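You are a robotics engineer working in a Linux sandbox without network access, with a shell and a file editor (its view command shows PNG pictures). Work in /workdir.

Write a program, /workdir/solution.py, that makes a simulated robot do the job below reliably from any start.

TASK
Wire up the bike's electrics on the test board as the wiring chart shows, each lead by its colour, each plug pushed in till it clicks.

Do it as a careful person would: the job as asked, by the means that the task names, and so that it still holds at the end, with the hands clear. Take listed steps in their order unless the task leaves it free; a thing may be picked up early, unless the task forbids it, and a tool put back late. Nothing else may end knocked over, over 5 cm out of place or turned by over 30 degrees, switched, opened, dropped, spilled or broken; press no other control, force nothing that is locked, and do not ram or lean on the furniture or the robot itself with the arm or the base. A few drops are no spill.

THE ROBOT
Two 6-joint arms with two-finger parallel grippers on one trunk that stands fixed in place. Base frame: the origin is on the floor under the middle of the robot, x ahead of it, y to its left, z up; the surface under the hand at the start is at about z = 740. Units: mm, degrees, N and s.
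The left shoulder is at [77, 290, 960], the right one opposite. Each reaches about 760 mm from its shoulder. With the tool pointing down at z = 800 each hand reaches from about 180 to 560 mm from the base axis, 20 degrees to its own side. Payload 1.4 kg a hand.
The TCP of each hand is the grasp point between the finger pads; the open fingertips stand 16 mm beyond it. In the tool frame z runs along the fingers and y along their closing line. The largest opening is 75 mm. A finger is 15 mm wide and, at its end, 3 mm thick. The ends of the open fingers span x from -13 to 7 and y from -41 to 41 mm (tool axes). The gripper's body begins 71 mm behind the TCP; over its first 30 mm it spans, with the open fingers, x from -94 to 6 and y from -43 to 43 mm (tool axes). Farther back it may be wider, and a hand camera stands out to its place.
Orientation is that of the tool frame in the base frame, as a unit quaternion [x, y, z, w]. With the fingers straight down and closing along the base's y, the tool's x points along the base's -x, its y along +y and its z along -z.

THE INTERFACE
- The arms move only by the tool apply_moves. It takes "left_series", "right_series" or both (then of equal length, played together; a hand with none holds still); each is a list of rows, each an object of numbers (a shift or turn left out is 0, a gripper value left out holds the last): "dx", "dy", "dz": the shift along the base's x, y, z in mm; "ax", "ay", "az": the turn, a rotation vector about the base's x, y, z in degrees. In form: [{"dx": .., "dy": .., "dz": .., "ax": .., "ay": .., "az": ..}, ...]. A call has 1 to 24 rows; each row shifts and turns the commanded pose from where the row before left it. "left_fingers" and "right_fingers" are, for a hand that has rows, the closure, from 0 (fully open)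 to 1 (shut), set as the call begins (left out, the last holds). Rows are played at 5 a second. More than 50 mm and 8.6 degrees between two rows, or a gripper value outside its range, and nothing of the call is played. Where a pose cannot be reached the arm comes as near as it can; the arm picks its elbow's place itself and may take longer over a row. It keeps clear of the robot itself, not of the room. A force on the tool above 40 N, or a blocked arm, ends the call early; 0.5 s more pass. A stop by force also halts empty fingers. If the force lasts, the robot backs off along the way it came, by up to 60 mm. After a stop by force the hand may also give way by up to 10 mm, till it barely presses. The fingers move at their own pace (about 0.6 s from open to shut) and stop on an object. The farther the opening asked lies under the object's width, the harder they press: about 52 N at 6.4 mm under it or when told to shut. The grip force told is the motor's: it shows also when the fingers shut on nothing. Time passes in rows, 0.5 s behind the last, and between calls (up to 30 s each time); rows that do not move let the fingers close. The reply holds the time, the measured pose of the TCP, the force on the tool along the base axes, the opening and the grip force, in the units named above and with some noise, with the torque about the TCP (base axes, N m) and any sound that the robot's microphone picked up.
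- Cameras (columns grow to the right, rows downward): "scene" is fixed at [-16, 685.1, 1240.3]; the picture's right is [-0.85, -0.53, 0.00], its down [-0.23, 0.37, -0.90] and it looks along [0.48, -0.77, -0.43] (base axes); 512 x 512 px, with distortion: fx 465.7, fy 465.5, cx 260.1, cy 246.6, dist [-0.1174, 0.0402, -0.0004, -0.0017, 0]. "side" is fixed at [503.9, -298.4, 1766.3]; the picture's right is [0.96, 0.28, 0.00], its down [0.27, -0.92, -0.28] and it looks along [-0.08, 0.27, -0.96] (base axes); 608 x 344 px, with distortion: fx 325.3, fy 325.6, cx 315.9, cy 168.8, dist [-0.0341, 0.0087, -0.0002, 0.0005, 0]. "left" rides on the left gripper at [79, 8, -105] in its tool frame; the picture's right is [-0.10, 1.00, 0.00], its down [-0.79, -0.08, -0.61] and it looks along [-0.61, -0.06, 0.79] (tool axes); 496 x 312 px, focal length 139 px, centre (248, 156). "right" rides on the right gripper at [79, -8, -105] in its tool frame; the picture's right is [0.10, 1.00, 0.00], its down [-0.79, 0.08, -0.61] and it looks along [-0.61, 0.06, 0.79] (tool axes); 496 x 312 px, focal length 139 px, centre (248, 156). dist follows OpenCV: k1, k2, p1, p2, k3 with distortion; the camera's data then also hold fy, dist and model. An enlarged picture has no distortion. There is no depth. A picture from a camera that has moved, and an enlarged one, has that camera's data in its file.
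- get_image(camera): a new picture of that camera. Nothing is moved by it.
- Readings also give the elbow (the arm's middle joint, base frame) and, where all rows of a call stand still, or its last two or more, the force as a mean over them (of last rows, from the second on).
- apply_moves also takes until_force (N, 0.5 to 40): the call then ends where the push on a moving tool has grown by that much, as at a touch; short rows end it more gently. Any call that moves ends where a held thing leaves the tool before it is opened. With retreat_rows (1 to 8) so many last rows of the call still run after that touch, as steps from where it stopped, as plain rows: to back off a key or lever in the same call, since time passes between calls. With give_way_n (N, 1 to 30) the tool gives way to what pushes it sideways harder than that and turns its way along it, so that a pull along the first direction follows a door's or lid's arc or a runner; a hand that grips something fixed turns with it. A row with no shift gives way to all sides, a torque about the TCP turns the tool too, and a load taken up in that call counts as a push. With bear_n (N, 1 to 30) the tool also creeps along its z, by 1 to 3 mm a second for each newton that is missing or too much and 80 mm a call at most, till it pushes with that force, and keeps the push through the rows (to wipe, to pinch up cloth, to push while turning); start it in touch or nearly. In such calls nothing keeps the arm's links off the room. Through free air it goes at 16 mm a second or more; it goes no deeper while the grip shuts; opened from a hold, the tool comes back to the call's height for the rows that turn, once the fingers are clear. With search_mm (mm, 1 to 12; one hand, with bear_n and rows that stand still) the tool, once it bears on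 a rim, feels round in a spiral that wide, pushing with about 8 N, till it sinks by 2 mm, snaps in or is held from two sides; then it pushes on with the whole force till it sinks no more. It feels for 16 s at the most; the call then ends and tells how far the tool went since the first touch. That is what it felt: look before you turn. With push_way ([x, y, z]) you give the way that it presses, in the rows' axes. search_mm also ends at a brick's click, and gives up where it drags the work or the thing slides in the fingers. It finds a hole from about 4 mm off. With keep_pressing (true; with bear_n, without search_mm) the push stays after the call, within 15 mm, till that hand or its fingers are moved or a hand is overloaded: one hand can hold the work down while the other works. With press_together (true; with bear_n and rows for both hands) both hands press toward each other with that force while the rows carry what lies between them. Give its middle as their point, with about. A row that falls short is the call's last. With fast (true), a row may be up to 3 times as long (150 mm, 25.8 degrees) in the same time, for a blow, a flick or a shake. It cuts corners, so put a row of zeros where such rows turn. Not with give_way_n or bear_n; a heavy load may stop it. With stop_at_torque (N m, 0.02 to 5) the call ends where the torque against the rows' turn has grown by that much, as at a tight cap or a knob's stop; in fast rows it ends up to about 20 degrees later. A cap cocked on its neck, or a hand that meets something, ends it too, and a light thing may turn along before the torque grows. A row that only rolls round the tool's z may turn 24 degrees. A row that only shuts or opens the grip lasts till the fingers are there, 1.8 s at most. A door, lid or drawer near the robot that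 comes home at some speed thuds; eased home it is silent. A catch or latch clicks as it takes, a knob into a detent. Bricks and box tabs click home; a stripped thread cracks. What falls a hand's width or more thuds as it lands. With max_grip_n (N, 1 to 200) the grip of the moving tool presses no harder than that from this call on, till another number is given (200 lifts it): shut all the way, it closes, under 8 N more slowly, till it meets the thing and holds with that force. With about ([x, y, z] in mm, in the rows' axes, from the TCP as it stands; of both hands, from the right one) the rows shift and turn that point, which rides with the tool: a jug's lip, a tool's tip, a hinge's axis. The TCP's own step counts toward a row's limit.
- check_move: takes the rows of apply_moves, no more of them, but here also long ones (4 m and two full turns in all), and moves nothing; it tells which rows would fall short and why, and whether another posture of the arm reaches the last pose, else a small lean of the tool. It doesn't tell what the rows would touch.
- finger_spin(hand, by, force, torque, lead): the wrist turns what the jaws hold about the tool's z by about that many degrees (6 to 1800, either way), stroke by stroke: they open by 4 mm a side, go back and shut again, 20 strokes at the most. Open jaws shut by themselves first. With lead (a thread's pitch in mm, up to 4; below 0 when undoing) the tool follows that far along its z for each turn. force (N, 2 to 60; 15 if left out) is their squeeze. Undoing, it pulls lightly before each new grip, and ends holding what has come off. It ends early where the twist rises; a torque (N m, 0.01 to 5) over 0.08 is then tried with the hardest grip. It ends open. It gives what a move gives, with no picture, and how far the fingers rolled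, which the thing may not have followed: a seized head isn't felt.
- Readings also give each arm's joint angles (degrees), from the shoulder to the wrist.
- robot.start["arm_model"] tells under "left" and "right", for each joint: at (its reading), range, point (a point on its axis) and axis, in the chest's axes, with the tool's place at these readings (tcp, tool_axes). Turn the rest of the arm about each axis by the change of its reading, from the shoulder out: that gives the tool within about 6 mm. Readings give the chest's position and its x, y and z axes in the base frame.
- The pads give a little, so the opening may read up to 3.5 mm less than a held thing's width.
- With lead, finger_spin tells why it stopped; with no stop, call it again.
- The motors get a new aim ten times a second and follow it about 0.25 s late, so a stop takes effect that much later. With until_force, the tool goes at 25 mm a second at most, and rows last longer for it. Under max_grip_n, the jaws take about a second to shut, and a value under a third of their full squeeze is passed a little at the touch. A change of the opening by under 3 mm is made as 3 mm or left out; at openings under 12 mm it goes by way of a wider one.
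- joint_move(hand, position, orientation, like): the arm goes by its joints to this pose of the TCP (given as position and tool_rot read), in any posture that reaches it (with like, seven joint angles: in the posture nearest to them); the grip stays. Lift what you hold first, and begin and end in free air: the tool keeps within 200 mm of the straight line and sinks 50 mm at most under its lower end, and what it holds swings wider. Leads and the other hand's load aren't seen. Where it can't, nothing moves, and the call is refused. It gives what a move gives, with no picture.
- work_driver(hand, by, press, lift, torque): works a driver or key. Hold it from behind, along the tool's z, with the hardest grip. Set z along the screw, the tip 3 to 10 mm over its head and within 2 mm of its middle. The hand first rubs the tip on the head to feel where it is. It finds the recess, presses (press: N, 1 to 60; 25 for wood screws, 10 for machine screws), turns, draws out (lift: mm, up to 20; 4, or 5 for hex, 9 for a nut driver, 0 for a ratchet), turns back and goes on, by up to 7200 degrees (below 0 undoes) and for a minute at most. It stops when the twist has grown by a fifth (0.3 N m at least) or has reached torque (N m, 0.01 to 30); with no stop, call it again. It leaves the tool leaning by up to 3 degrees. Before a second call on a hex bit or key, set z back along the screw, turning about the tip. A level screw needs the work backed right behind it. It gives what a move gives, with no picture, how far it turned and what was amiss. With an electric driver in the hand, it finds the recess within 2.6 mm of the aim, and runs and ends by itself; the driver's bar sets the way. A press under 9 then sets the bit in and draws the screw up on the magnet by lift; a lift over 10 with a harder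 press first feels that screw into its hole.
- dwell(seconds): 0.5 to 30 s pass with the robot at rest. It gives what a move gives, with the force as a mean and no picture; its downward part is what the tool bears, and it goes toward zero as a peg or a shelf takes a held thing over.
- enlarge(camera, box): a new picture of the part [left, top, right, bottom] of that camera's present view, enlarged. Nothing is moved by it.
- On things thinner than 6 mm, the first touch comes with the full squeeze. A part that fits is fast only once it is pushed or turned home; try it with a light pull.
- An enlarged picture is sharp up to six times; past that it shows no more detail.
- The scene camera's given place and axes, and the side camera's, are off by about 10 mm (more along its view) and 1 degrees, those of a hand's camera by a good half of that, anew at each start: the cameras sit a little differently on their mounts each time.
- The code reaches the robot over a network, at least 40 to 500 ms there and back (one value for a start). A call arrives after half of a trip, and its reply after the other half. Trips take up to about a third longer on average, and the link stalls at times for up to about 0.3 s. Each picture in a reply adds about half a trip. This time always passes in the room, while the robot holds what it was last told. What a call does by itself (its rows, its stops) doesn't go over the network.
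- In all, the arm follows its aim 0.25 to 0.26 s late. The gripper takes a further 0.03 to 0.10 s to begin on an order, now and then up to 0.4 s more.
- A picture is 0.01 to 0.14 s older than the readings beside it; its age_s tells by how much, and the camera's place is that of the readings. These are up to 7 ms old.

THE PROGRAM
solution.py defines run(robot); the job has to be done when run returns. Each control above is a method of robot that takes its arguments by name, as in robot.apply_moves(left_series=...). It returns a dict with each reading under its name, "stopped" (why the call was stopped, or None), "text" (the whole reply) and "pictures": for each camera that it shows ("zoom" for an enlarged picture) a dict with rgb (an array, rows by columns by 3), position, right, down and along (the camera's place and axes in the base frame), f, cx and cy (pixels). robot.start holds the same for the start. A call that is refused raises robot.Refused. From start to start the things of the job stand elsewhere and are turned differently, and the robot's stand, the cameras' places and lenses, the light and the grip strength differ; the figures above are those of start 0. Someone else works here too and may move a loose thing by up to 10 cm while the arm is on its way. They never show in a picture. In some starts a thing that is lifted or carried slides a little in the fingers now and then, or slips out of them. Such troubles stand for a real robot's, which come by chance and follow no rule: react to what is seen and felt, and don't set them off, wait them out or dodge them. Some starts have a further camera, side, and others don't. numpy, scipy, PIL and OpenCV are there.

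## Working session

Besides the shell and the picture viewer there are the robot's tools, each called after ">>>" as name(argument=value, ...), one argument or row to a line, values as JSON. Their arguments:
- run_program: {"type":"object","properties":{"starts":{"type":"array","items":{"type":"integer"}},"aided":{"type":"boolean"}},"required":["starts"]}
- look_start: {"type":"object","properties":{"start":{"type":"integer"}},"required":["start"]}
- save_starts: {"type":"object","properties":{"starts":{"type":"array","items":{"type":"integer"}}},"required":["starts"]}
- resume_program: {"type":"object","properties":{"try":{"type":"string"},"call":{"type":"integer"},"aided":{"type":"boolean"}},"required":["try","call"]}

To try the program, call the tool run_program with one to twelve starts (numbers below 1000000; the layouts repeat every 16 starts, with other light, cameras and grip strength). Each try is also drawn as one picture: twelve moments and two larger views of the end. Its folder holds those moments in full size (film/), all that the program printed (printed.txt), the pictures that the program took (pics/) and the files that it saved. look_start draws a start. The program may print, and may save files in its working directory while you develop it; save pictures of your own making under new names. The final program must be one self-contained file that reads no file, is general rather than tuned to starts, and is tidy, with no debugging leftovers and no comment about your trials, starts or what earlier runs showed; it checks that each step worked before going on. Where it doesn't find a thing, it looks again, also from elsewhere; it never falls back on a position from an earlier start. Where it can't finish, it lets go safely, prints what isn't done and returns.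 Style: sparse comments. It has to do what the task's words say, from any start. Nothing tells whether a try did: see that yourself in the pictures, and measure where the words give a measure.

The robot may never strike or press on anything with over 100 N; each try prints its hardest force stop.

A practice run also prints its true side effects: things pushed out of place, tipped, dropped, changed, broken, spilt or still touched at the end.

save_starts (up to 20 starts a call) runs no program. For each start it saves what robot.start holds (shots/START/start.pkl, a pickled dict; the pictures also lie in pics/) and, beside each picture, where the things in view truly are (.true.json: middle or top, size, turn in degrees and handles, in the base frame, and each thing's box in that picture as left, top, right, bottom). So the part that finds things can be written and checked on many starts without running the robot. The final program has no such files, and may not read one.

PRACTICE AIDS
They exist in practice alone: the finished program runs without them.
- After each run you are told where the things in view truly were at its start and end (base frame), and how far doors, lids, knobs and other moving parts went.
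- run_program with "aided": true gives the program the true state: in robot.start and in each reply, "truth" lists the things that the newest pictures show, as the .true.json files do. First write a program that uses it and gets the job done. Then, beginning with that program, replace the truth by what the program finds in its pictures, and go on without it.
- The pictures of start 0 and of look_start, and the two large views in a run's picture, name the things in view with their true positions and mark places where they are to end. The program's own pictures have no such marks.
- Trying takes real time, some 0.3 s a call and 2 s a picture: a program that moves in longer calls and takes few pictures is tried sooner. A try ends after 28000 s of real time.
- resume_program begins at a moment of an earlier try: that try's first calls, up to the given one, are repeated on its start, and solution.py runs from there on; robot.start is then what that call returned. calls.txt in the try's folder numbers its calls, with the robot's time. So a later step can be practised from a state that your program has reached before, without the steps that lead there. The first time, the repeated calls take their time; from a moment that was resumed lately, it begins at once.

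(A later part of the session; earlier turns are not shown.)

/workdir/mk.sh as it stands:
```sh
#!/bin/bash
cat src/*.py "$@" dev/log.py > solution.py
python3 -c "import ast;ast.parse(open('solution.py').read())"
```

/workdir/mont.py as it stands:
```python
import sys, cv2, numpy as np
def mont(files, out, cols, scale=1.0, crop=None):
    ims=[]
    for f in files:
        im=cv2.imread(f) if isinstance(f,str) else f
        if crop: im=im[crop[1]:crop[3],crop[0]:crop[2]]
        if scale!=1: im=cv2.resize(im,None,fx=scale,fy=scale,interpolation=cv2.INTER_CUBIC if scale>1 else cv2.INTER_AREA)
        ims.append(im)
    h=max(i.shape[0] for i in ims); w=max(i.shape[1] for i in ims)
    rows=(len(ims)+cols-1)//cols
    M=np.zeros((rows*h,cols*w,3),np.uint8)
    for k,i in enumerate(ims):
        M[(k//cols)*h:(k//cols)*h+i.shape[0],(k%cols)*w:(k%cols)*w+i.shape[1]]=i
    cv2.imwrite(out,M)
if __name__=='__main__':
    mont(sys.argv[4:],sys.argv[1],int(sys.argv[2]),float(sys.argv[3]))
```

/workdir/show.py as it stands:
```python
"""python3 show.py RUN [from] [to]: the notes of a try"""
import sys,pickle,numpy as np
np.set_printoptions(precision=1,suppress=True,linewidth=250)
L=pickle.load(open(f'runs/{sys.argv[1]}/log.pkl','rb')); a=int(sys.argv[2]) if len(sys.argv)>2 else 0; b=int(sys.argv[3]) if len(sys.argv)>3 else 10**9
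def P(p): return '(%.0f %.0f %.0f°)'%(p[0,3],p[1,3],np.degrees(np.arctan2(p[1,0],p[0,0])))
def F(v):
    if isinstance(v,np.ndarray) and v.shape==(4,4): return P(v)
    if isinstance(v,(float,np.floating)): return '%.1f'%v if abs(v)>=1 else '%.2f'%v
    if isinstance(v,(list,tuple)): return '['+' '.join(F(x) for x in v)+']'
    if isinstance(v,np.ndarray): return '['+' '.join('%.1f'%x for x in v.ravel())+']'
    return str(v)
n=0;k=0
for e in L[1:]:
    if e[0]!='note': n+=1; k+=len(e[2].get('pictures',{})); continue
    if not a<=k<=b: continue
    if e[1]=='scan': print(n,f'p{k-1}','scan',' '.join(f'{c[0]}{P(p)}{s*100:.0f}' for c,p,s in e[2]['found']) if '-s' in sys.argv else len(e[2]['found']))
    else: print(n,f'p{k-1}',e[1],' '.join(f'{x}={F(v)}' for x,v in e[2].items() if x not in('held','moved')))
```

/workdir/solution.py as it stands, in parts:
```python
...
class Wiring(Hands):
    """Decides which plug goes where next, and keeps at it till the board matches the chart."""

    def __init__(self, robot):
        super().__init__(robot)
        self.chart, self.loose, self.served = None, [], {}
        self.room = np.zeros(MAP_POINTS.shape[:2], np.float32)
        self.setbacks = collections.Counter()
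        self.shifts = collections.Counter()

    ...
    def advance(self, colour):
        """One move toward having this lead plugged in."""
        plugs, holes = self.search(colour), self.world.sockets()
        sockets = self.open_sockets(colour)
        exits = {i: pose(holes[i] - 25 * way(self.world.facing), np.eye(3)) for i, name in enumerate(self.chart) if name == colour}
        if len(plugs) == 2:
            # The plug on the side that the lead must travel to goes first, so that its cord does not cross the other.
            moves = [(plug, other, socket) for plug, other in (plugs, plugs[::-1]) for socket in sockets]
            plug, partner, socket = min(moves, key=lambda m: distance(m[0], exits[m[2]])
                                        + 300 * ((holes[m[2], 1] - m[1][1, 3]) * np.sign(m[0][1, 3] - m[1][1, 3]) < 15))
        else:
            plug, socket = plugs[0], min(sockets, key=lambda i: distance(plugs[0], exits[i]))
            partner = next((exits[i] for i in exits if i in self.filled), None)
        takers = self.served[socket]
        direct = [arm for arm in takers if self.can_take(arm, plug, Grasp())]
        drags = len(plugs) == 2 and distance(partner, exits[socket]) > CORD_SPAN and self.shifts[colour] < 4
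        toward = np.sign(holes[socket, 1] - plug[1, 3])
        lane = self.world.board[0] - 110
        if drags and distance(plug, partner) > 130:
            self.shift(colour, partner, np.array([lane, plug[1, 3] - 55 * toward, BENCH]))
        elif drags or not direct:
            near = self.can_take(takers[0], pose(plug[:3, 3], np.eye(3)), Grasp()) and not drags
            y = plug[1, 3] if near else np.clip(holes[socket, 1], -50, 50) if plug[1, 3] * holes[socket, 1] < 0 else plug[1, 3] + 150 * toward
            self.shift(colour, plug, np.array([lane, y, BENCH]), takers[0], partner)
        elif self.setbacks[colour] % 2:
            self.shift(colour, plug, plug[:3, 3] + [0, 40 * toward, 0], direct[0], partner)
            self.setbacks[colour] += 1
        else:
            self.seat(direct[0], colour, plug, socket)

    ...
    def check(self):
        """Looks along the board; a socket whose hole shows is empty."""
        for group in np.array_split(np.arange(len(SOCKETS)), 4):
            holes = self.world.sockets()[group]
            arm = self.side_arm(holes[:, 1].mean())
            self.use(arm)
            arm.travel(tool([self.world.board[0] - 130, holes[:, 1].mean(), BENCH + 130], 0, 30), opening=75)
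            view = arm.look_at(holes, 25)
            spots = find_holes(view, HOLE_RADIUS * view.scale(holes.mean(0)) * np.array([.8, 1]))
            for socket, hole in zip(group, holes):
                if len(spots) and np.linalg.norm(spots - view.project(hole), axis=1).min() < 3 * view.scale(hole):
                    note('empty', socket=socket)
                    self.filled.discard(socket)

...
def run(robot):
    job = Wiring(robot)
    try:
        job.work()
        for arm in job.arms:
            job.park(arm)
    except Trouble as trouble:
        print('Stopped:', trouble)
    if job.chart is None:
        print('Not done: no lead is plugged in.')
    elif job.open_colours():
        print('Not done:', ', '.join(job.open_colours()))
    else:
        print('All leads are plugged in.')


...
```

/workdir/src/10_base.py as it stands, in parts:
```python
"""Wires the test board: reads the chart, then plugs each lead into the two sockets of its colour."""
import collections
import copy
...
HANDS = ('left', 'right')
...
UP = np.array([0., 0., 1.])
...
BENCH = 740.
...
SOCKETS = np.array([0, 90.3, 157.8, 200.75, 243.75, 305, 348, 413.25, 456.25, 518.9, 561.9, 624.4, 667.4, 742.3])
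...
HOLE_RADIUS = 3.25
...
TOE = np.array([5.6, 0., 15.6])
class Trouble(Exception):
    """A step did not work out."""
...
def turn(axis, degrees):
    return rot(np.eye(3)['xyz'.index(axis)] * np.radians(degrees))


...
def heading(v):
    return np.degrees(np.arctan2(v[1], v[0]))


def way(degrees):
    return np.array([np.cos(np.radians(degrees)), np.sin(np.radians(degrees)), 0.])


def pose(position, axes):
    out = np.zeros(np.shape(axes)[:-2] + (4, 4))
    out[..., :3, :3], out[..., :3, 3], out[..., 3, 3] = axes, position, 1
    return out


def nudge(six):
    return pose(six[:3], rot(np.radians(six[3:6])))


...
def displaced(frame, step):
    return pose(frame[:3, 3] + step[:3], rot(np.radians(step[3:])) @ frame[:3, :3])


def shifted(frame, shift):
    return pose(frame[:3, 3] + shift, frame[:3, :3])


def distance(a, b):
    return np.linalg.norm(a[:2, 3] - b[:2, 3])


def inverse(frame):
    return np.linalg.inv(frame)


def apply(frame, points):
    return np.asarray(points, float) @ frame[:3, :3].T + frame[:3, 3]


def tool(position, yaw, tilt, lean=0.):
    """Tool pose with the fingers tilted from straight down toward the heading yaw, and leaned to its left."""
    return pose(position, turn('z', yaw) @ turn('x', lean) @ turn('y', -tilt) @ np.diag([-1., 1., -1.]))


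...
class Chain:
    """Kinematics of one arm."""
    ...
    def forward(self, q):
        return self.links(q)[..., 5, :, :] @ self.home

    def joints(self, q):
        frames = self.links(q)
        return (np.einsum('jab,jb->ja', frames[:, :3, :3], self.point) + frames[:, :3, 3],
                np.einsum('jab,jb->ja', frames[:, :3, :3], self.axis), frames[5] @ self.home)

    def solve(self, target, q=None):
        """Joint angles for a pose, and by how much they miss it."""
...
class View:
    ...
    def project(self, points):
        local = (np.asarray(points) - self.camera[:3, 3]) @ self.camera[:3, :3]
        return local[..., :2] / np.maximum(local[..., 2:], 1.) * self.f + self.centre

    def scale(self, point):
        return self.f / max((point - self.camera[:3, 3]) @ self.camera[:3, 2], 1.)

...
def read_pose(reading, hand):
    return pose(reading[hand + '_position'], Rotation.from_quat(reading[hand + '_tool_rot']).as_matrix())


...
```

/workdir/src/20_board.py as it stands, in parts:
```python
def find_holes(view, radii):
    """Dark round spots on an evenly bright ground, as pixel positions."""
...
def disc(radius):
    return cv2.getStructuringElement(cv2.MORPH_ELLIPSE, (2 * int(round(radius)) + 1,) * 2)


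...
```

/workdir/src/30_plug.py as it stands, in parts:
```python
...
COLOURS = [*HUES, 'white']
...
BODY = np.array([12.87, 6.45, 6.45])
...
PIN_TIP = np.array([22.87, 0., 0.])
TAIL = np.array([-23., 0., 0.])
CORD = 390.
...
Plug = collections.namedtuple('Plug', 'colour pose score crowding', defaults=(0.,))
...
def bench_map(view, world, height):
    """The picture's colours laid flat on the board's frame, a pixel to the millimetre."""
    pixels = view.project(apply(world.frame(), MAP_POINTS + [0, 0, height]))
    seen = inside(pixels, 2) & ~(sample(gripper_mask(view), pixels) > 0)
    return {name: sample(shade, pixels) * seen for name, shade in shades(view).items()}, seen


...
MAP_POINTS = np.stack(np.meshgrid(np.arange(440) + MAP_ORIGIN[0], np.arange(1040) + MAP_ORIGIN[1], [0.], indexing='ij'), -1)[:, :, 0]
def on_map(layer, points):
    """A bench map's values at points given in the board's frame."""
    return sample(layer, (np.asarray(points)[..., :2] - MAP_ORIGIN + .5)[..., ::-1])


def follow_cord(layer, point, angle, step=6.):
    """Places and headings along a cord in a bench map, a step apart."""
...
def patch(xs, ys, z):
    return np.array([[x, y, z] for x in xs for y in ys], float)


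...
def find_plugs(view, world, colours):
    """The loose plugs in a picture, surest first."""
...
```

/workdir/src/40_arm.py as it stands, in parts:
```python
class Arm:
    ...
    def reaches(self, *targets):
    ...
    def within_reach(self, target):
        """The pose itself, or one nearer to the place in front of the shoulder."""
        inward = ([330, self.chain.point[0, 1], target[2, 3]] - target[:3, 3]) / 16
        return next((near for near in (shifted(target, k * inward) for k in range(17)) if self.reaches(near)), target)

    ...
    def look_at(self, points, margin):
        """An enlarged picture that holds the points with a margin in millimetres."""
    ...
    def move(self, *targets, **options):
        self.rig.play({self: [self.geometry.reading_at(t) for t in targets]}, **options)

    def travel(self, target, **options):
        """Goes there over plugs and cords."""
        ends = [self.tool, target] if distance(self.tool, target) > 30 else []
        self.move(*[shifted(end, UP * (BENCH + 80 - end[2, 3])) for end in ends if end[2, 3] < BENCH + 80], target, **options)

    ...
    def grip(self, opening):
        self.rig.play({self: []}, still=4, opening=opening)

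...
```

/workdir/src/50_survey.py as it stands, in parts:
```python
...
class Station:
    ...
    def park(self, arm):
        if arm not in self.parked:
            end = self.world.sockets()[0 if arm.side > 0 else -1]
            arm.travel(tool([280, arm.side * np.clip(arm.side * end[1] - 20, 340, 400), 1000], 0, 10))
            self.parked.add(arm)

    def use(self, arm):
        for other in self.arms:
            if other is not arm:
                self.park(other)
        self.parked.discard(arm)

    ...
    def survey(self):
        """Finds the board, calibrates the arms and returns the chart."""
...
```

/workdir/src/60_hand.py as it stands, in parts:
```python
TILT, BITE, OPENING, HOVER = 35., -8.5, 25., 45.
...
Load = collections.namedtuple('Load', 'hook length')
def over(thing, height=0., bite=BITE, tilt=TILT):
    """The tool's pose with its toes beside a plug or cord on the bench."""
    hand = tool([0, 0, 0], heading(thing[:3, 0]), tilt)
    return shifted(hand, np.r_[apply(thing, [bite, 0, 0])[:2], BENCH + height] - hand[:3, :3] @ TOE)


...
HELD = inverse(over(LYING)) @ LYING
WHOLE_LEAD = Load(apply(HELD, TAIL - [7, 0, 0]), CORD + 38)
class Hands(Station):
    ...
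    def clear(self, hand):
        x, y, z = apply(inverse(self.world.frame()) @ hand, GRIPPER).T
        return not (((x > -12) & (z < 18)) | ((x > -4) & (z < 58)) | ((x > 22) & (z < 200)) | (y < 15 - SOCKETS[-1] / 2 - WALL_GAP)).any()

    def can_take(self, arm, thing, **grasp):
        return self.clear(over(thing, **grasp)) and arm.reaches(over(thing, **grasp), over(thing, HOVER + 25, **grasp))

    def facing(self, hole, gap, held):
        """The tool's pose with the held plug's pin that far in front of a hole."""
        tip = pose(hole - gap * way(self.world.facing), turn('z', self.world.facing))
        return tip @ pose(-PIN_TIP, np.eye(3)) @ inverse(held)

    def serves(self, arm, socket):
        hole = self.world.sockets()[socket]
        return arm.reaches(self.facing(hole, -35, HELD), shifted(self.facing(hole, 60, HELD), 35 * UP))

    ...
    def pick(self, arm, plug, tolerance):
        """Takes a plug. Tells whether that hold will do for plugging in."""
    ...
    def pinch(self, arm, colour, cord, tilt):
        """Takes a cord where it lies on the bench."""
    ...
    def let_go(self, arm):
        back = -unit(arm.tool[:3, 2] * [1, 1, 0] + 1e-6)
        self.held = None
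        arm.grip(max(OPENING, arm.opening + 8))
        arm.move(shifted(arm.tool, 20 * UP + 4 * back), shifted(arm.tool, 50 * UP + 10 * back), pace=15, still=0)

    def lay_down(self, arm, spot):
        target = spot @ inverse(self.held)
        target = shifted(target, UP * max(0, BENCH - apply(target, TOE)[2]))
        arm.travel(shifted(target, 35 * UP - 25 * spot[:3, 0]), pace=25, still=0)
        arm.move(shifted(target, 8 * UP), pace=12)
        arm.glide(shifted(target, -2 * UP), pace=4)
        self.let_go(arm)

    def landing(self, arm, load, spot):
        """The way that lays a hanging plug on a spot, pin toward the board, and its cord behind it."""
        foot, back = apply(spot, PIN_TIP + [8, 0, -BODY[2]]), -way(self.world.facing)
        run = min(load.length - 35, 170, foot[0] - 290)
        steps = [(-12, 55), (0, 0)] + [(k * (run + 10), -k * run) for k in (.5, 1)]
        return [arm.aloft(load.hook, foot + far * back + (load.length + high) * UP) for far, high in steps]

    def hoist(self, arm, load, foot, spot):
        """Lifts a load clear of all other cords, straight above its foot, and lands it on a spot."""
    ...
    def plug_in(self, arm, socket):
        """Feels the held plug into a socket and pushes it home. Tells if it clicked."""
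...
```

```bash
cd /workdir && cat > src/70_job.py <<'E'


BENCH_BOX = [100, 0, 396, 186]
LANE = 115.
MOVES = 50


class Bench(Hands):
    """Keeps track of the loose plugs, the cords and the free room."""

    def __init__(self, robot):
        super().__init__(robot)
        self.chart, self.loose, self.looked = None, [], None
        self.map = {name: np.zeros(MAP_POINTS.shape[:2], np.float32) for name in COLOURS + ['mat']}

    def sockets_of(self, colour):
        return [i for i, name in enumerate(self.chart) if name == colour]

    def open_sockets(self, colour):
        return [i for i in self.sockets_of(colour) if i not in self.filled]

    def open_colours(self):
        return [colour for colour in COLOURS if self.open_sockets(colour)]

    def plugs_of(self, colour, sure=.4):
        plugs = sorted([p for p in self.loose if p.colour == colour and p.score > sure], key=lambda p: -p.score)
        return plugs[:len(self.open_sockets(colour))]

    def seated(self, colour):
        return [self.world.sockets()[i] for i in self.sockets_of(colour) if i in self.filled]

    def side_arm(self, y):
        working = [arm for arm in self.arms if arm not in self.parked]
        return working[0] if len(working) == 1 and working[0].side * y > -70 else self.arms[int(y < 0)]

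    def scan(self, y, back=150., height=190., arm=None):
        """Looks down on the bench and renews what is known of that part."""
        ends = self.world.sockets()[[-1, 0], 1]
        y = np.clip(y, ends[0] + 50, ends[1] + 20)
        arm = arm or self.side_arm(y)
        self.use(arm)
        arm.travel(arm.within_reach(tool([self.world.board[0] - back, y, BENCH + height], 0, 5)), opening=75)
        view, board = arm.look(BENCH_BOX), inverse(self.world.frame())
        maps, seen = bench_map(view, self.world, 2.)
        seen &= np.abs(MAP_POINTS[..., 1] - apply(board, view.camera[:3, 3])[1]) < 260
        for name, layer in maps.items():
            self.map[name][seen] = layer[seen]
        covered = cv2.erode(seen.astype(np.uint8), disc(14))

        def in_view(plug):
            return on_map(covered, apply(board, plug.pose[:3, 3])) > 0

        found = find_plugs(view, self.world, self.open_colours())
        kept = [plug for plug in self.loose if not in_view(plug)]
        self.loose = kept + [plug for plug in found if in_view(plug) or all(distance(plug.pose, old.pose) > 25 for old in kept)]
        self.looked = view.camera[1, 3]
        note('scan', found=[(p.colour, p.pose, p.score, p.crowding) for p in found])

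    def search(self, colour):
        """The loose plugs of a lead, freshly seen; looks from more and more places till they are found."""
        known = [plug.pose[1, 3] for plug in self.plugs_of(colour, .3)] or self.world.sockets()[self.sockets_of(colour), 1]
        near = np.mean(known)
        looks = [(near, 150, 190), (near + 60, 220, 170), (near - 60, 100, 160)]
        looks += [(y, back, 190) for back in (130, 240) for y in self.world.sockets()[[1, 5, 8, 12], 1]]
        for number, look in enumerate(looks):
            self.scan(*look)
            plugs = self.plugs_of(colour, .6 if number < 2 else .4)
            if len(plugs) == len(self.open_sockets(colour)) or (plugs and number):
                break
        return plugs

    def free_spot(self, colour, y, suits, lanes=(), angles=(0,)):
        """The best bare place near y, out of the given lanes, for a plug of a lead that is lifted. Returns its cost too."""
        frame = self.world.frame()
        bare = (cv2.GaussianBlur(self.map['mat'], (0, 0), .8) > .5) | (cv2.dilate(self.map[colour], disc(4)) > .5)
        room = ndimage.minimum_filter1d(cv2.distanceTransform(bare.astype(np.uint8), cv2.DIST_L2, 3), 35, axis=0)[::12, ::4]
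        depth, places = -MAP_POINTS[::12, ::4, 0], apply(frame, MAP_POINTS[::12, ::4] + BODY[2] * UP)
        cost = np.abs(places[..., 1] - y) + .8 * np.abs(depth - LANE) + 9 * np.maximum(36 - room, 0) + 20 * np.maximum(20 - room, 0)
        cost += 1e4 * ((depth < 80) | (places[..., 0] < 320)) + sum(15 * np.maximum(60 - np.abs(places[..., 1] - lane), 0) for lane in lanes)
        for angle in angles:
            left = cost.copy()
            for _ in range(60):
                i, j = np.unravel_index(left.argmin(), left.shape)
                spot = pose(places[i, j], turn('z', self.world.facing + angle))
                if left[i, j] < 1e4 and suits(spot):
                    return left[i, j], spot
                left[max(i - 1, 0):i + 2, max(j - 3, 0):j + 4] = np.inf
        return np.inf, None

    def check(self):
        """Looks along the board; a socket whose hole shows is empty."""
        self.rig.popped = False
        groups = np.array_split(np.arange(len(SOCKETS)), 4)
        for group in groups[::self.side_arm(0).side]:
            holes = self.world.sockets()[group]
            arm = self.side_arm(holes[:, 1].mean())
            self.use(arm)
            arm.travel(arm.within_reach(tool([self.world.board[0] - 120, holes[:, 1].mean(), BENCH + 130], 0, 45)), opening=75)
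            view = arm.look_at(holes, 25)
            spots = find_holes(view, HOLE_RADIUS * view.scale(holes.mean(0)) * np.array([.8, 1]))
            for socket, hole in zip(group, holes):
                if len(spots) and np.linalg.norm(spots - view.project(hole), axis=1).min() < 4 * view.scale(hole):
                    note('empty', socket=socket)
                    self.filled.discard(socket)


class Wiring(Bench):
    """Decides which plug goes where next, and keeps at it till the board matches the chart."""

    def __init__(self, robot):
        super().__init__(robot)
        self.served, self.current, self.shunned = {}, None, []
        self.setbacks = collections.Counter()

    def next_colour(self):
        """The lead whose cord will bury the fewest loose plugs; one that was begun goes first, a troublesome one waits."""
        def cost(colour):
            a, b = self.world.sockets()[self.sockets_of(colour)]
            depth = 35 + .43 * np.sqrt(CORD ** 2 - (a - b) @ (a - b))
            t = np.linspace(-1, 1, 41)[:, None]
            cord = (a + b) / 2 + t * (a - b) / 2 - depth * np.sqrt(1 - np.abs(t) ** 1.5) * way(self.world.facing)
            risk = 0
            for other in set(self.open_colours()) - {colour}:
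                near = [np.exp(-(np.linalg.norm((cord - p.pose[:3, 3])[:, :2], axis=1).min() / 35) ** 2) for p in self.plugs_of(other)]
                risk += sum(near) + 2 * min(near, default=0)
            return risk + 8 * len(self.open_sockets(colour)) - 8 * (colour == self.current) + 20 * (self.setbacks[colour] // 5)
        return min(self.open_colours(), key=cost)

    def lands(self, arm, load, spot, takers):
        return any(self.can_take(taker, spot) for taker in takers) and arm.reaches(*self.landing(arm, load, spot))

    def plan(self, arm, colour):
        """For a lead that is lifted whole: the socket for the held plug, None if the other arm must go on, and the spot for the other."""
        ys = self.world.sockets()[:, 1]
        wishes = [(first, ys[first] + np.clip(ys[second] - ys[first], -100, 100), self.served[second])
                  for first, second in itertools.permutations(self.sockets_of(colour)) if arm in self.served[first]]
        wishes = wishes or [(None, -70. * arm.side, [other for other in self.arms if other is not arm])]
        middle = np.mean([y for _, y, _ in wishes])
        if abs(middle - self.looked) > 130:
            self.scan(middle, arm=arm)
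        plans = []
        for first, y, takers in wishes:
            lanes = [] if first is None else [ys[first]]
            cost, spot = self.free_spot(colour, y, lambda spot: all(abs(spot[1, 3] - lane) < 220 for lane in lanes)
                                        and self.lands(arm, WHOLE_LEAD, spot, takers), lanes)
            plans.append((cost, first, spot))
        cost, first, spot = min(plans, key=lambda plan: plan[0])
        note('plan', colour=colour, hand=arm.hand, socket=first, spot=spot, cost=cost)
        if spot is None:
            raise Trouble(f'there is no room for the {colour} lead')
        return first, spot

    def put_down(self, arm, colour):
        """Lays the held plug on a bare place near by."""
        ahead = way(self.world.facing)
        gap = (self.world.frame()[:3, 3] - apply(arm.tool @ self.held, PIN_TIP)) @ ahead
        if gap < 15:
            arm.move(shifted(arm.tool, (gap - 25) * ahead), pace=8)
        partners = self.seated(colour) + [plug.pose[:3, 3] for plug in self.plugs_of(colour)]

        def suits(spot):
            hand = spot @ inverse(self.held)
            return (all(np.linalg.norm(spot[:3, 3] - partner) < 250 for partner in partners)
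                    and self.clear(hand) and arm.reaches(hand, shifted(hand, 75 * UP)))

        _, spot = self.free_spot(colour, arm.tool[1, 3] + 20 * arm.side, suits, [p[1] for p in partners], (0, -35 * arm.side))
        note('put', colour=colour, spot=spot)
        if spot is None:
            raise Trouble(f'there is no room to lay the {colour} plug down')
        self.lay_down(arm, spot)
        self.loose.append(Plug(colour, spot, .5))

    def cord_grips(self, colour, plugs):
        """Places where the cord can be pinched, best first, each with the length from there to its loose pin."""
        frame, grips = self.world.frame(), []
        starts = [(inverse(frame) @ plug.pose @ pose(TAIL, turn('z', 180)), 1) for plug in plugs]
        starts = starts or [(pose(apply(inverse(frame), hole) - [35, 0, 0], turn('z', 180)), -1) for hole in self.seated(colour)]
        cords = np.max([self.map[name] for name in COLOURS], 0)
        beside = patch(np.arange(-12, 13, 2), np.r_[-16:-5:2, 6:17:2], 0)
        for start, sense in starts:
            for k, cord in enumerate(follow_cord(self.map[colour], start[:3, 3], heading(start[:3, 0])), 1):
                length = 46 + (6 * k if sense > 0 else CORD - 6 * k)
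                clutter = on_map(cords, apply(cord, beside)).mean() + .3 * (1 - on_map(self.map['mat'], apply(cord, beside)).mean())
                if 85 < length < 310 and on_map(self.map[colour], cord[:3, 3]) > .3:
                    grips.append((8 * clutter + abs(length - 105) / 100, frame @ cord, length))
        return [grip[1:] for grip in sorted(grips, key=lambda grip: grip[0])]

    def tug(self, colour, plugs):
        """Lifts a plug that cannot be gripped by its cord, and lands it in the open."""
        seated, sockets = self.seated(colour), self.open_sockets(colour)
        takers = self.served[sockets[0]] if seated else self.arms
        self.shunned = []
        for cord, length in self.cord_grips(colour, plugs)[:40:2]:
            arms = sorted(self.arms, key=lambda arm: -arm.side * cord[1, 3])
            senses = sorted([cord, cord @ nudge([0, 0, 0, 0, 0, 180])], key=lambda sense: -sense[0, 0])
            ways = (way for way in itertools.product(arms, senses, (20., 35.)) if self.can_take(*way[:2], bite=0, tilt=way[2]))
            arm, cord, tilt = next(ways, (None,) * 3)
            if arm is None:
                continue
            rest = CORD + 46 - length
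            load = Load(TOE, min(length, rest - 120) if seated else length)

            def suits(spot):
                slack = all(np.linalg.norm(apply(hand, TOE) - hole) < rest for hand in self.landing(arm, load, spot) for hole in seated)
                return slack and self.lands(arm, load, spot, takers)

            y = (cord[1, 3] + self.world.sockets()[sockets[0], 1]) / 2 if seated else cord[1, 3]
            _, spot = self.free_spot(colour, y, suits, [hole[1] for hole in seated])
            if spot is not None:
                note('tug', colour=colour, hand=arm.hand, cord=cord, length=length, tilt=tilt, spot=spot)
                self.use(arm)
                self.pinch(arm, colour, cord, tilt)
                self.hoist(arm, load, cord[:3, 3], spot)
                self.let_go(arm)
                self.loose.append(Plug(colour, spot, .5))
                return
        raise Trouble(f'the {colour} lead cannot be got at')

    def advance(self, colour):
        """One move toward having this lead plugged in."""
        plugs, sockets = self.search(colour), self.open_sockets(colour)
        whole, tolerance = len(sockets) == 2, 1 + self.setbacks[colour] / 2
        options = [(plug, arm) for plug in plugs for arm in (self.arms if whole else self.served[sockets[0]])
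                   if plug.crowding < tolerance + 1.5 and all(distance(plug.pose, old) > 12 for old in self.shunned)
                   and self.can_take(arm, plug.pose)]
        if not options or FORCE_TUG(self, colour):
            return self.tug(colour, plugs)

        def cost(plug, arm):
            served = sum(arm in self.served[socket] for socket in sockets)
            return (3, .5, 0)[served] + plug.crowding - plug.score - plug.pose[0, 0] - arm.side * plug.pose[1, 3] / 300

        plug, arm = min(options, key=lambda option: cost(*option))
        self.use(arm)
        socket, spot = self.plan(arm, colour) if whole else (sockets[0], None)
        note('take', colour=colour, hand=arm.hand, plug=plug.pose, socket=socket)
        self.shunned.append(plug.pose)
        firm = self.pick(arm, plug, tolerance)
        self.shunned, self.loose = [], [other for other in self.loose if other.colour != colour]
        if whole:
            foot = next((other for other in plugs if other is not plug), plug)
            self.hoist(arm, WHOLE_LEAD, apply(foot.pose, PIN_TIP / 2), spot)
            self.loose.append(Plug(colour, spot, .5))
        if socket is None:
            self.put_down(arm, colour)
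        elif not firm or not self.plug_in(arm, socket):
            raise Trouble(f'the {colour} plug did not go in')

    def recover(self, colour):
        """Lays down what is held and frees the hands."""
        for arm in self.arms:
            if arm not in self.parked:
                with contextlib.suppress(Trouble):
                    if self.held is not None:
                        self.put_down(arm, colour)
                with contextlib.suppress(Trouble):
                    if arm.tool[2, 3] < BENCH + 55:
                        self.let_go(arm)
                    elif arm.opening < 20:
                        arm.grip(OPENING)
        self.held = None

    def work(self):
        self.chart = self.survey()
        for socket, hole in enumerate(self.world.sockets()):
            arms = sorted(self.arms, key=lambda arm: -arm.side * hole[1])
            self.served[socket] = [arm for arm in arms if self.serves(arm, socket)] or arms[:1]
        for y in self.world.sockets()[[11, 7, 2], 1]:
            self.scan(y)
        for _ in range(MOVES):
            try:
                if self.rig.popped or not self.open_colours():
                    self.check()
                    if not self.open_colours():
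                        break
                self.current = self.next_colour()
                self.advance(self.current)
            except Trouble as trouble:
                note('trouble', colour=self.current, text=str(trouble))
                self.setbacks[self.current] += 1
                self.recover(self.current)


def run(robot):
    job = Wiring(robot)
    try:
        job.work()
    except Trouble as trouble:
        print('Stopped:', trouble)
    for arm in job.arms:
        with contextlib.suppress(Trouble):
            if job.chart is not None:
                job.park(arm)
    if job.chart is None:
        print('Not done: no lead is plugged in.')
    elif job.open_colours():
        print('Not done:', ', '.join(job.open_colours()))
    else:
        print('All leads are plugged in.')
E
sed -i 's/^import collections$/import collections\nimport contextlib/' src/10_base.py
sed -i 's/ways = (way for way in itertools.product(arms, senses, (20., 35.)) if self.can_take(\*way\[:2\], bite=0, tilt=way\[2\]))/holds = (hold for hold in itertools.product(arms, senses, (20., 35.)) if self.can_take(*hold[:2], bite=0, tilt=hold[2]))/; s/next(ways, /next(holds, /' src/70_job.py
cat > dev/log.py <<'E'


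import pickle as _pickle, traceback as _traceback, time as _time
LOG = []
CAP = globals().get('CAP', 850)
HOOK = globals().get('HOOK', lambda kind, data: None)
FORCE_TUG = globals().get('FORCE_TUG', lambda job, colour: False)
class _End(BaseException): pass
def note(kind, **data):
    LOG.append(('note', kind, data))
    HOOK(kind, data)
class Logged:
    def __init__(self, robot):
        self.robot, self.start, self.Refused = robot, robot.start, robot.Refused
        self.n = 0
        LOG.append(('start', {}, self.strip(robot.start)))
    def strip(self, r):
        r = dict(r)
        r['pictures'] = {k: {a: b for a, b in p.items() if a != 'rgb'} for k, p in r.get('pictures', {}).items()}
        r['cpu'] = _time.process_time()
        return r
    def __getattr__(self, name):
        def call(**kw):
            if self.n >= CAP: raise _End()
            try:
                r = getattr(self.robot, name)(**kw)
            except self.Refused as e:
                LOG.append((name, kw, {'refused': str(e)}))
                raise
            self.n += 1
            LOG.append((name, kw, self.strip(r)))
            return r
        return call
_run = run
def run(robot):
    global ROBOT
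    ROBOT = Logged(robot)
    try:
        _run(ROBOT)
    except _End:
        print('capped')
    except Exception:
        print(_traceback.format_exc()[-900:])
    finally:
        _pickle.dump(LOG, open('log.pkl', 'wb'))
E
cat > dev/e1.py <<'E'

CAP = 215
_tugged = set()
def FORCE_TUG(job, colour):
    if len(job.filled) in (1, 2) and len(job.filled) not in _tugged:
        _tugged.add(len(job.filled)); return True
def HOOK(kind, data):
    if kind in ('hanging', 'landed'):
        ROBOT.get_image(camera='scene')
E
./mk.sh dev/e1.py; cat show.py | head -3 >/dev/null; sed -i "s/for c,p,s in e\[2\]\['found'\])/for c,p,s,*k in e[2]['found'])/; s/{s\*100:.0f}'/{s*100:.0f}'+(f'\/{k[0]:.1f}' if k and k[0]>.5 else '')/" show.py; sed -i 's/a=int(sys.argv\[2\]) if len(sys.argv)>2 else 0; b=int(sys.argv\[3\]) if len(sys.argv)>3 else 10\*\*9/N=[int(x) for x in sys.argv[2:] if x.isdigit()]; a,b=(N+[0,10**9][len(N):])/' show.py; python3 show.py 016_start1 -s | head -3 | cut -c1-200
```

```text
32 p18 scan r(406 -205 -7°)99 p(361 -334 14°)99 b(433 -446 -18°)98 r(381 -157 -23°)97 g(412 -108 14°)97 b(449 -401 -19°)94 g(426 -53 11°)93 p(360 -289 12°)86 w(350 -552 180°)38
34 p19 scan p(361 -294 13°)100 r(407 -208 -5°)99 r(382 -161 -20°)98 g(412 -111 18°)97 p(362 -339 17°)97 b(451 -403 -18°)97 g(426 -56 14°)96 w(443 65 -20°)92 w(428 20 -19°)91 y(447 153 -4°)90
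37 p20 scan w(429 16 -19°)98 w(445 62 -19°)98 o(464 293 -16°)95 y(450 200 -2°)94 o(453 246 -15°)94 y(449 151 -2°)91 g(421 -61 15°)61 g(404 -118 18°)56
```

```bash
cd /workdir && cat > t36.py <<'E'
import lib,sys,time
from lib import *
lib.FORCE_TUG=lambda j,c: False
class Fake:
    class Refused(Exception): pass
    def __init__(s,st):
        s.start=st; s.r=dict(st); s.ch={h:Chain(st,h) for h in HANDS}; s.p={h:read_pose(st,h) for h in HANDS}; s.rows=0; s.calls=0; s.minwall=1e9
    def apply_moves(s,**kw):
        r={k:v for k,v in s.r.items() if 'out of' not in k}; r['stopped']=None; s.calls+=1
        for h in HANDS:
            rows=kw.get(h+'_series')
            if not rows: continue
            assert len(rows)<=24; s.rows+=len(rows)
            q=np.radians(r[h+'_joint angles'])[Chain.JOINTS]
            for row in rows:
                st=np.array([row[k] for k in('dx','dy','dz','ax','ay','az')]); assert np.linalg.norm(st[:3])<50 and np.linalg.norm(st[3:])<8.6
                s.p[h]=displaced(s.p[h],st); q,m=s.ch[h].solve(s.p[h],q)
                s.minwall=min(s.minwall,s.ch[h].joints(q)[0][2:,1].min())
                if m>2: r[h+' hand out of reach']=1; print('   OUT',h,s.p[h][:3,3].round(),np.degrees(q).round()); s.p[h]=s.ch[h].forward(q); break
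            r[h+'_position']=s.p[h][:3,3]; r[h+'_tool_rot']=Rotation.from_matrix(s.p[h][:3,:3]).as_quat(); r[h+'_joint angles']=np.insert(np.degrees(q),2,0)
            if h+'_fingers' in kw: r[h+'_grip_width']=max(75*(1-kw[h+'_fingers']),12)
        s.r=r; return r
out=[]
def nt(kind,**d):
    if kind=='plan': out.append(f"{d['colour'][0]}{d['hand'][0].upper()}{d['socket']}:{d['cost']:.0f}")
    if kind=='trouble': out.append('['+d['text']+']')
    if kind=='tug': out.append('tug%d'%d['length'])
lib.note=nt
for s in map(int,sys.argv[1:]):
    W,V=pickle.load(open(f'surv/w{s}.pkl','rb')); st=pickle.load(open(f'surv/{s}.pkl','rb'))[0][2]
    F=Fake(st); J=Wiring(F); J.world=W; out.clear(); t0=time.time()
    for a,g in zip(J.arms,W.geometries): a.geometry=g
    J.rig.wall=W.sockets()[-1,1]-85
    chart='white purple purple orange white red orange yellow red blue yellow green blue green'.split()
    J.survey=lambda: chart; J.chart=chart
    for v in V:
        if v.tag=='top':
            maps,seen=bench_map(v,W,2.); seen&=np.abs(MAP_POINTS[...,1]-apply(inverse(W.frame()),v.camera[:3,3])[1])<300
            for n in maps: J.map[n][seen]=maps[n][seen]
            J.loose+=[p for p in find_plugs(v,W,COLOURS) if p.score>.55 and all(distance(p.pose,o.pose)>25 for o in J.loose)]
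    def scan(y,back=150.,height=190.,arm=None):
        arm=arm or J.side_arm(y); J.use(arm); y=np.clip(y,W.sockets()[-1,1]+50,W.sockets()[0,1]+20)
        arm.travel(arm.within_reach(tool([W.board[0]-back,y,BENCH+height],0,5)),opening=75); J.looked=arm.tool[1,3]
        J.loose=[p._replace(score=.9) for p in J.loose]
    J.scan=scan
    def pick(arm,plug,tol):
        arm.travel(over(plug.pose,HOVER)); arm.move(over(plug.pose)); arm.grip(0); J.held=HELD; arm.move(shifted(arm.tool,30*UP))
        m=cv2.dilate(J.map[plug.colour],disc(4))>.5; J.map['mat'][m]=1; J.map[plug.colour][:]=0
        return True
    J.pick=pick
    def pinch(arm,colour,cord,tilt):
        arm.travel(over(cord,HOVER,0,tilt)); arm.move(over(cord,0,0,tilt)); arm.move(shifted(arm.tool,25*UP)); J.loose=[p for p in J.loose if p.colour!=colour or distance(p.pose,cord)>120]
    J.pinch=pinch
    def plug_in(arm,k):
        h=W.sockets()[k]; arm.travel(shifted(J.facing(h,60,HELD),25*UP)); arm.move(J.facing(h,-10,HELD)); J.filled.add(k); J.let_go(arm); return True
    J.plug_in=plug_in; J.check=lambda:None
    J.work()
    print(s,' '.join(out)[:300],'open',J.open_colours(),'wall %.0f'%(F.minwall-J.rig.wall),'cpu %.0f'%(time.time()-t0))
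E
(python3 t36.py 0 1 2 3 4 5 6 7 > /tmp/a.txt 2>&1 & python3 t36.py 8 9 10 11 12 13 14 15 > /tmp/b.txt 2>&1; wait); cat /tmp/a.txt /tmp/b.txt | head -60
```

```text
0 rR8:43 bR9:44 gR11:3 yL7:115 pL2:15 tug106 oL3:2 wL4:2 open [] wall 76 cpu 2
1 gR13:20 rR5:36 yR7:15 pRNone:76 pL1:27 bR9:9 wL4:16 oL3:3 open [] wall 78 cpu 2
2 wL0:40 rR8:64 oL6:1 yL7:1 pL1:2 bR12:2 gR11:1 open [] wall 66 cpu 2
3 rR5:35 yLNone:49 yR10:20 pRNone:106 pL1:52 bR12:20 gR11:2 oL3:2 wL4:31 open [] wall 80 cpu 2
4 yR7:42 pR2:75 bR9:40 gR13:28 rR5:1 oL3:68 wL0:2 open [] wall 65 cpu 2
5 bR9:42 rR5:40 yL7:45 pRNone:135 pL2:19 gR11:1 oL3:32 wL0:28 open [] wall 71 cpu 2
6 gR13:45 rR5:2 oL6:56 wL0:11 bR9:2 yR10:13 pRNone:21 pL2:1 open [] wall 65 cpu 2
7 wL4:43 rR5:10 yR7:2 pRNone:6 pL1:15 bR12:1 gR11:1 oL3:4 open [] wall 73 cpu 2
8 rR5:38 yL7:76 pL1:1 bR12:2 gR11:3 oL3:18 wL4:7 open [] wall 67 cpu 2
9 bR9:72 yR7:71 pRNone:62 pL2:21 gR13:1 rR8:31 wL0:31 oL3:2 open [] wall 66 cpu 2
10 rR5:7 yL7:22 pRNone:107 pL2:1 bR12:23 gR11:2 oL3:3 wL4:2 open [] wall 64 cpu 2
11 rR5:2 yR10:1 pR2:49 bR9:1 gR13:1 wL4:2 oL3:3 open [] wall 74 cpu 2
12 rR5:42 yR10:2 pRNone:102 pL2:1 bR9:29 gR11:3 oL3:31 wL0:2 open [] wall 78 cpu 2
13 rR5:57 yR7:2 pRNone:40 pL2:2 bR9:9 gR13:2 oL3:36 wL4:1 open [] wall 64 cpu 2
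14 rR5:1 yR7:20 pRNone:106 pL1:47 bR12:4 gR13:21 wL4:39 oL3:1 open [] wall 67 cpu 2
15 rR5:48 yL7:33 pRNone:67 pL1:1 bR9:3 gR13:6 oL3:17 wL0:2 open [] wall 82 cpu 2
```

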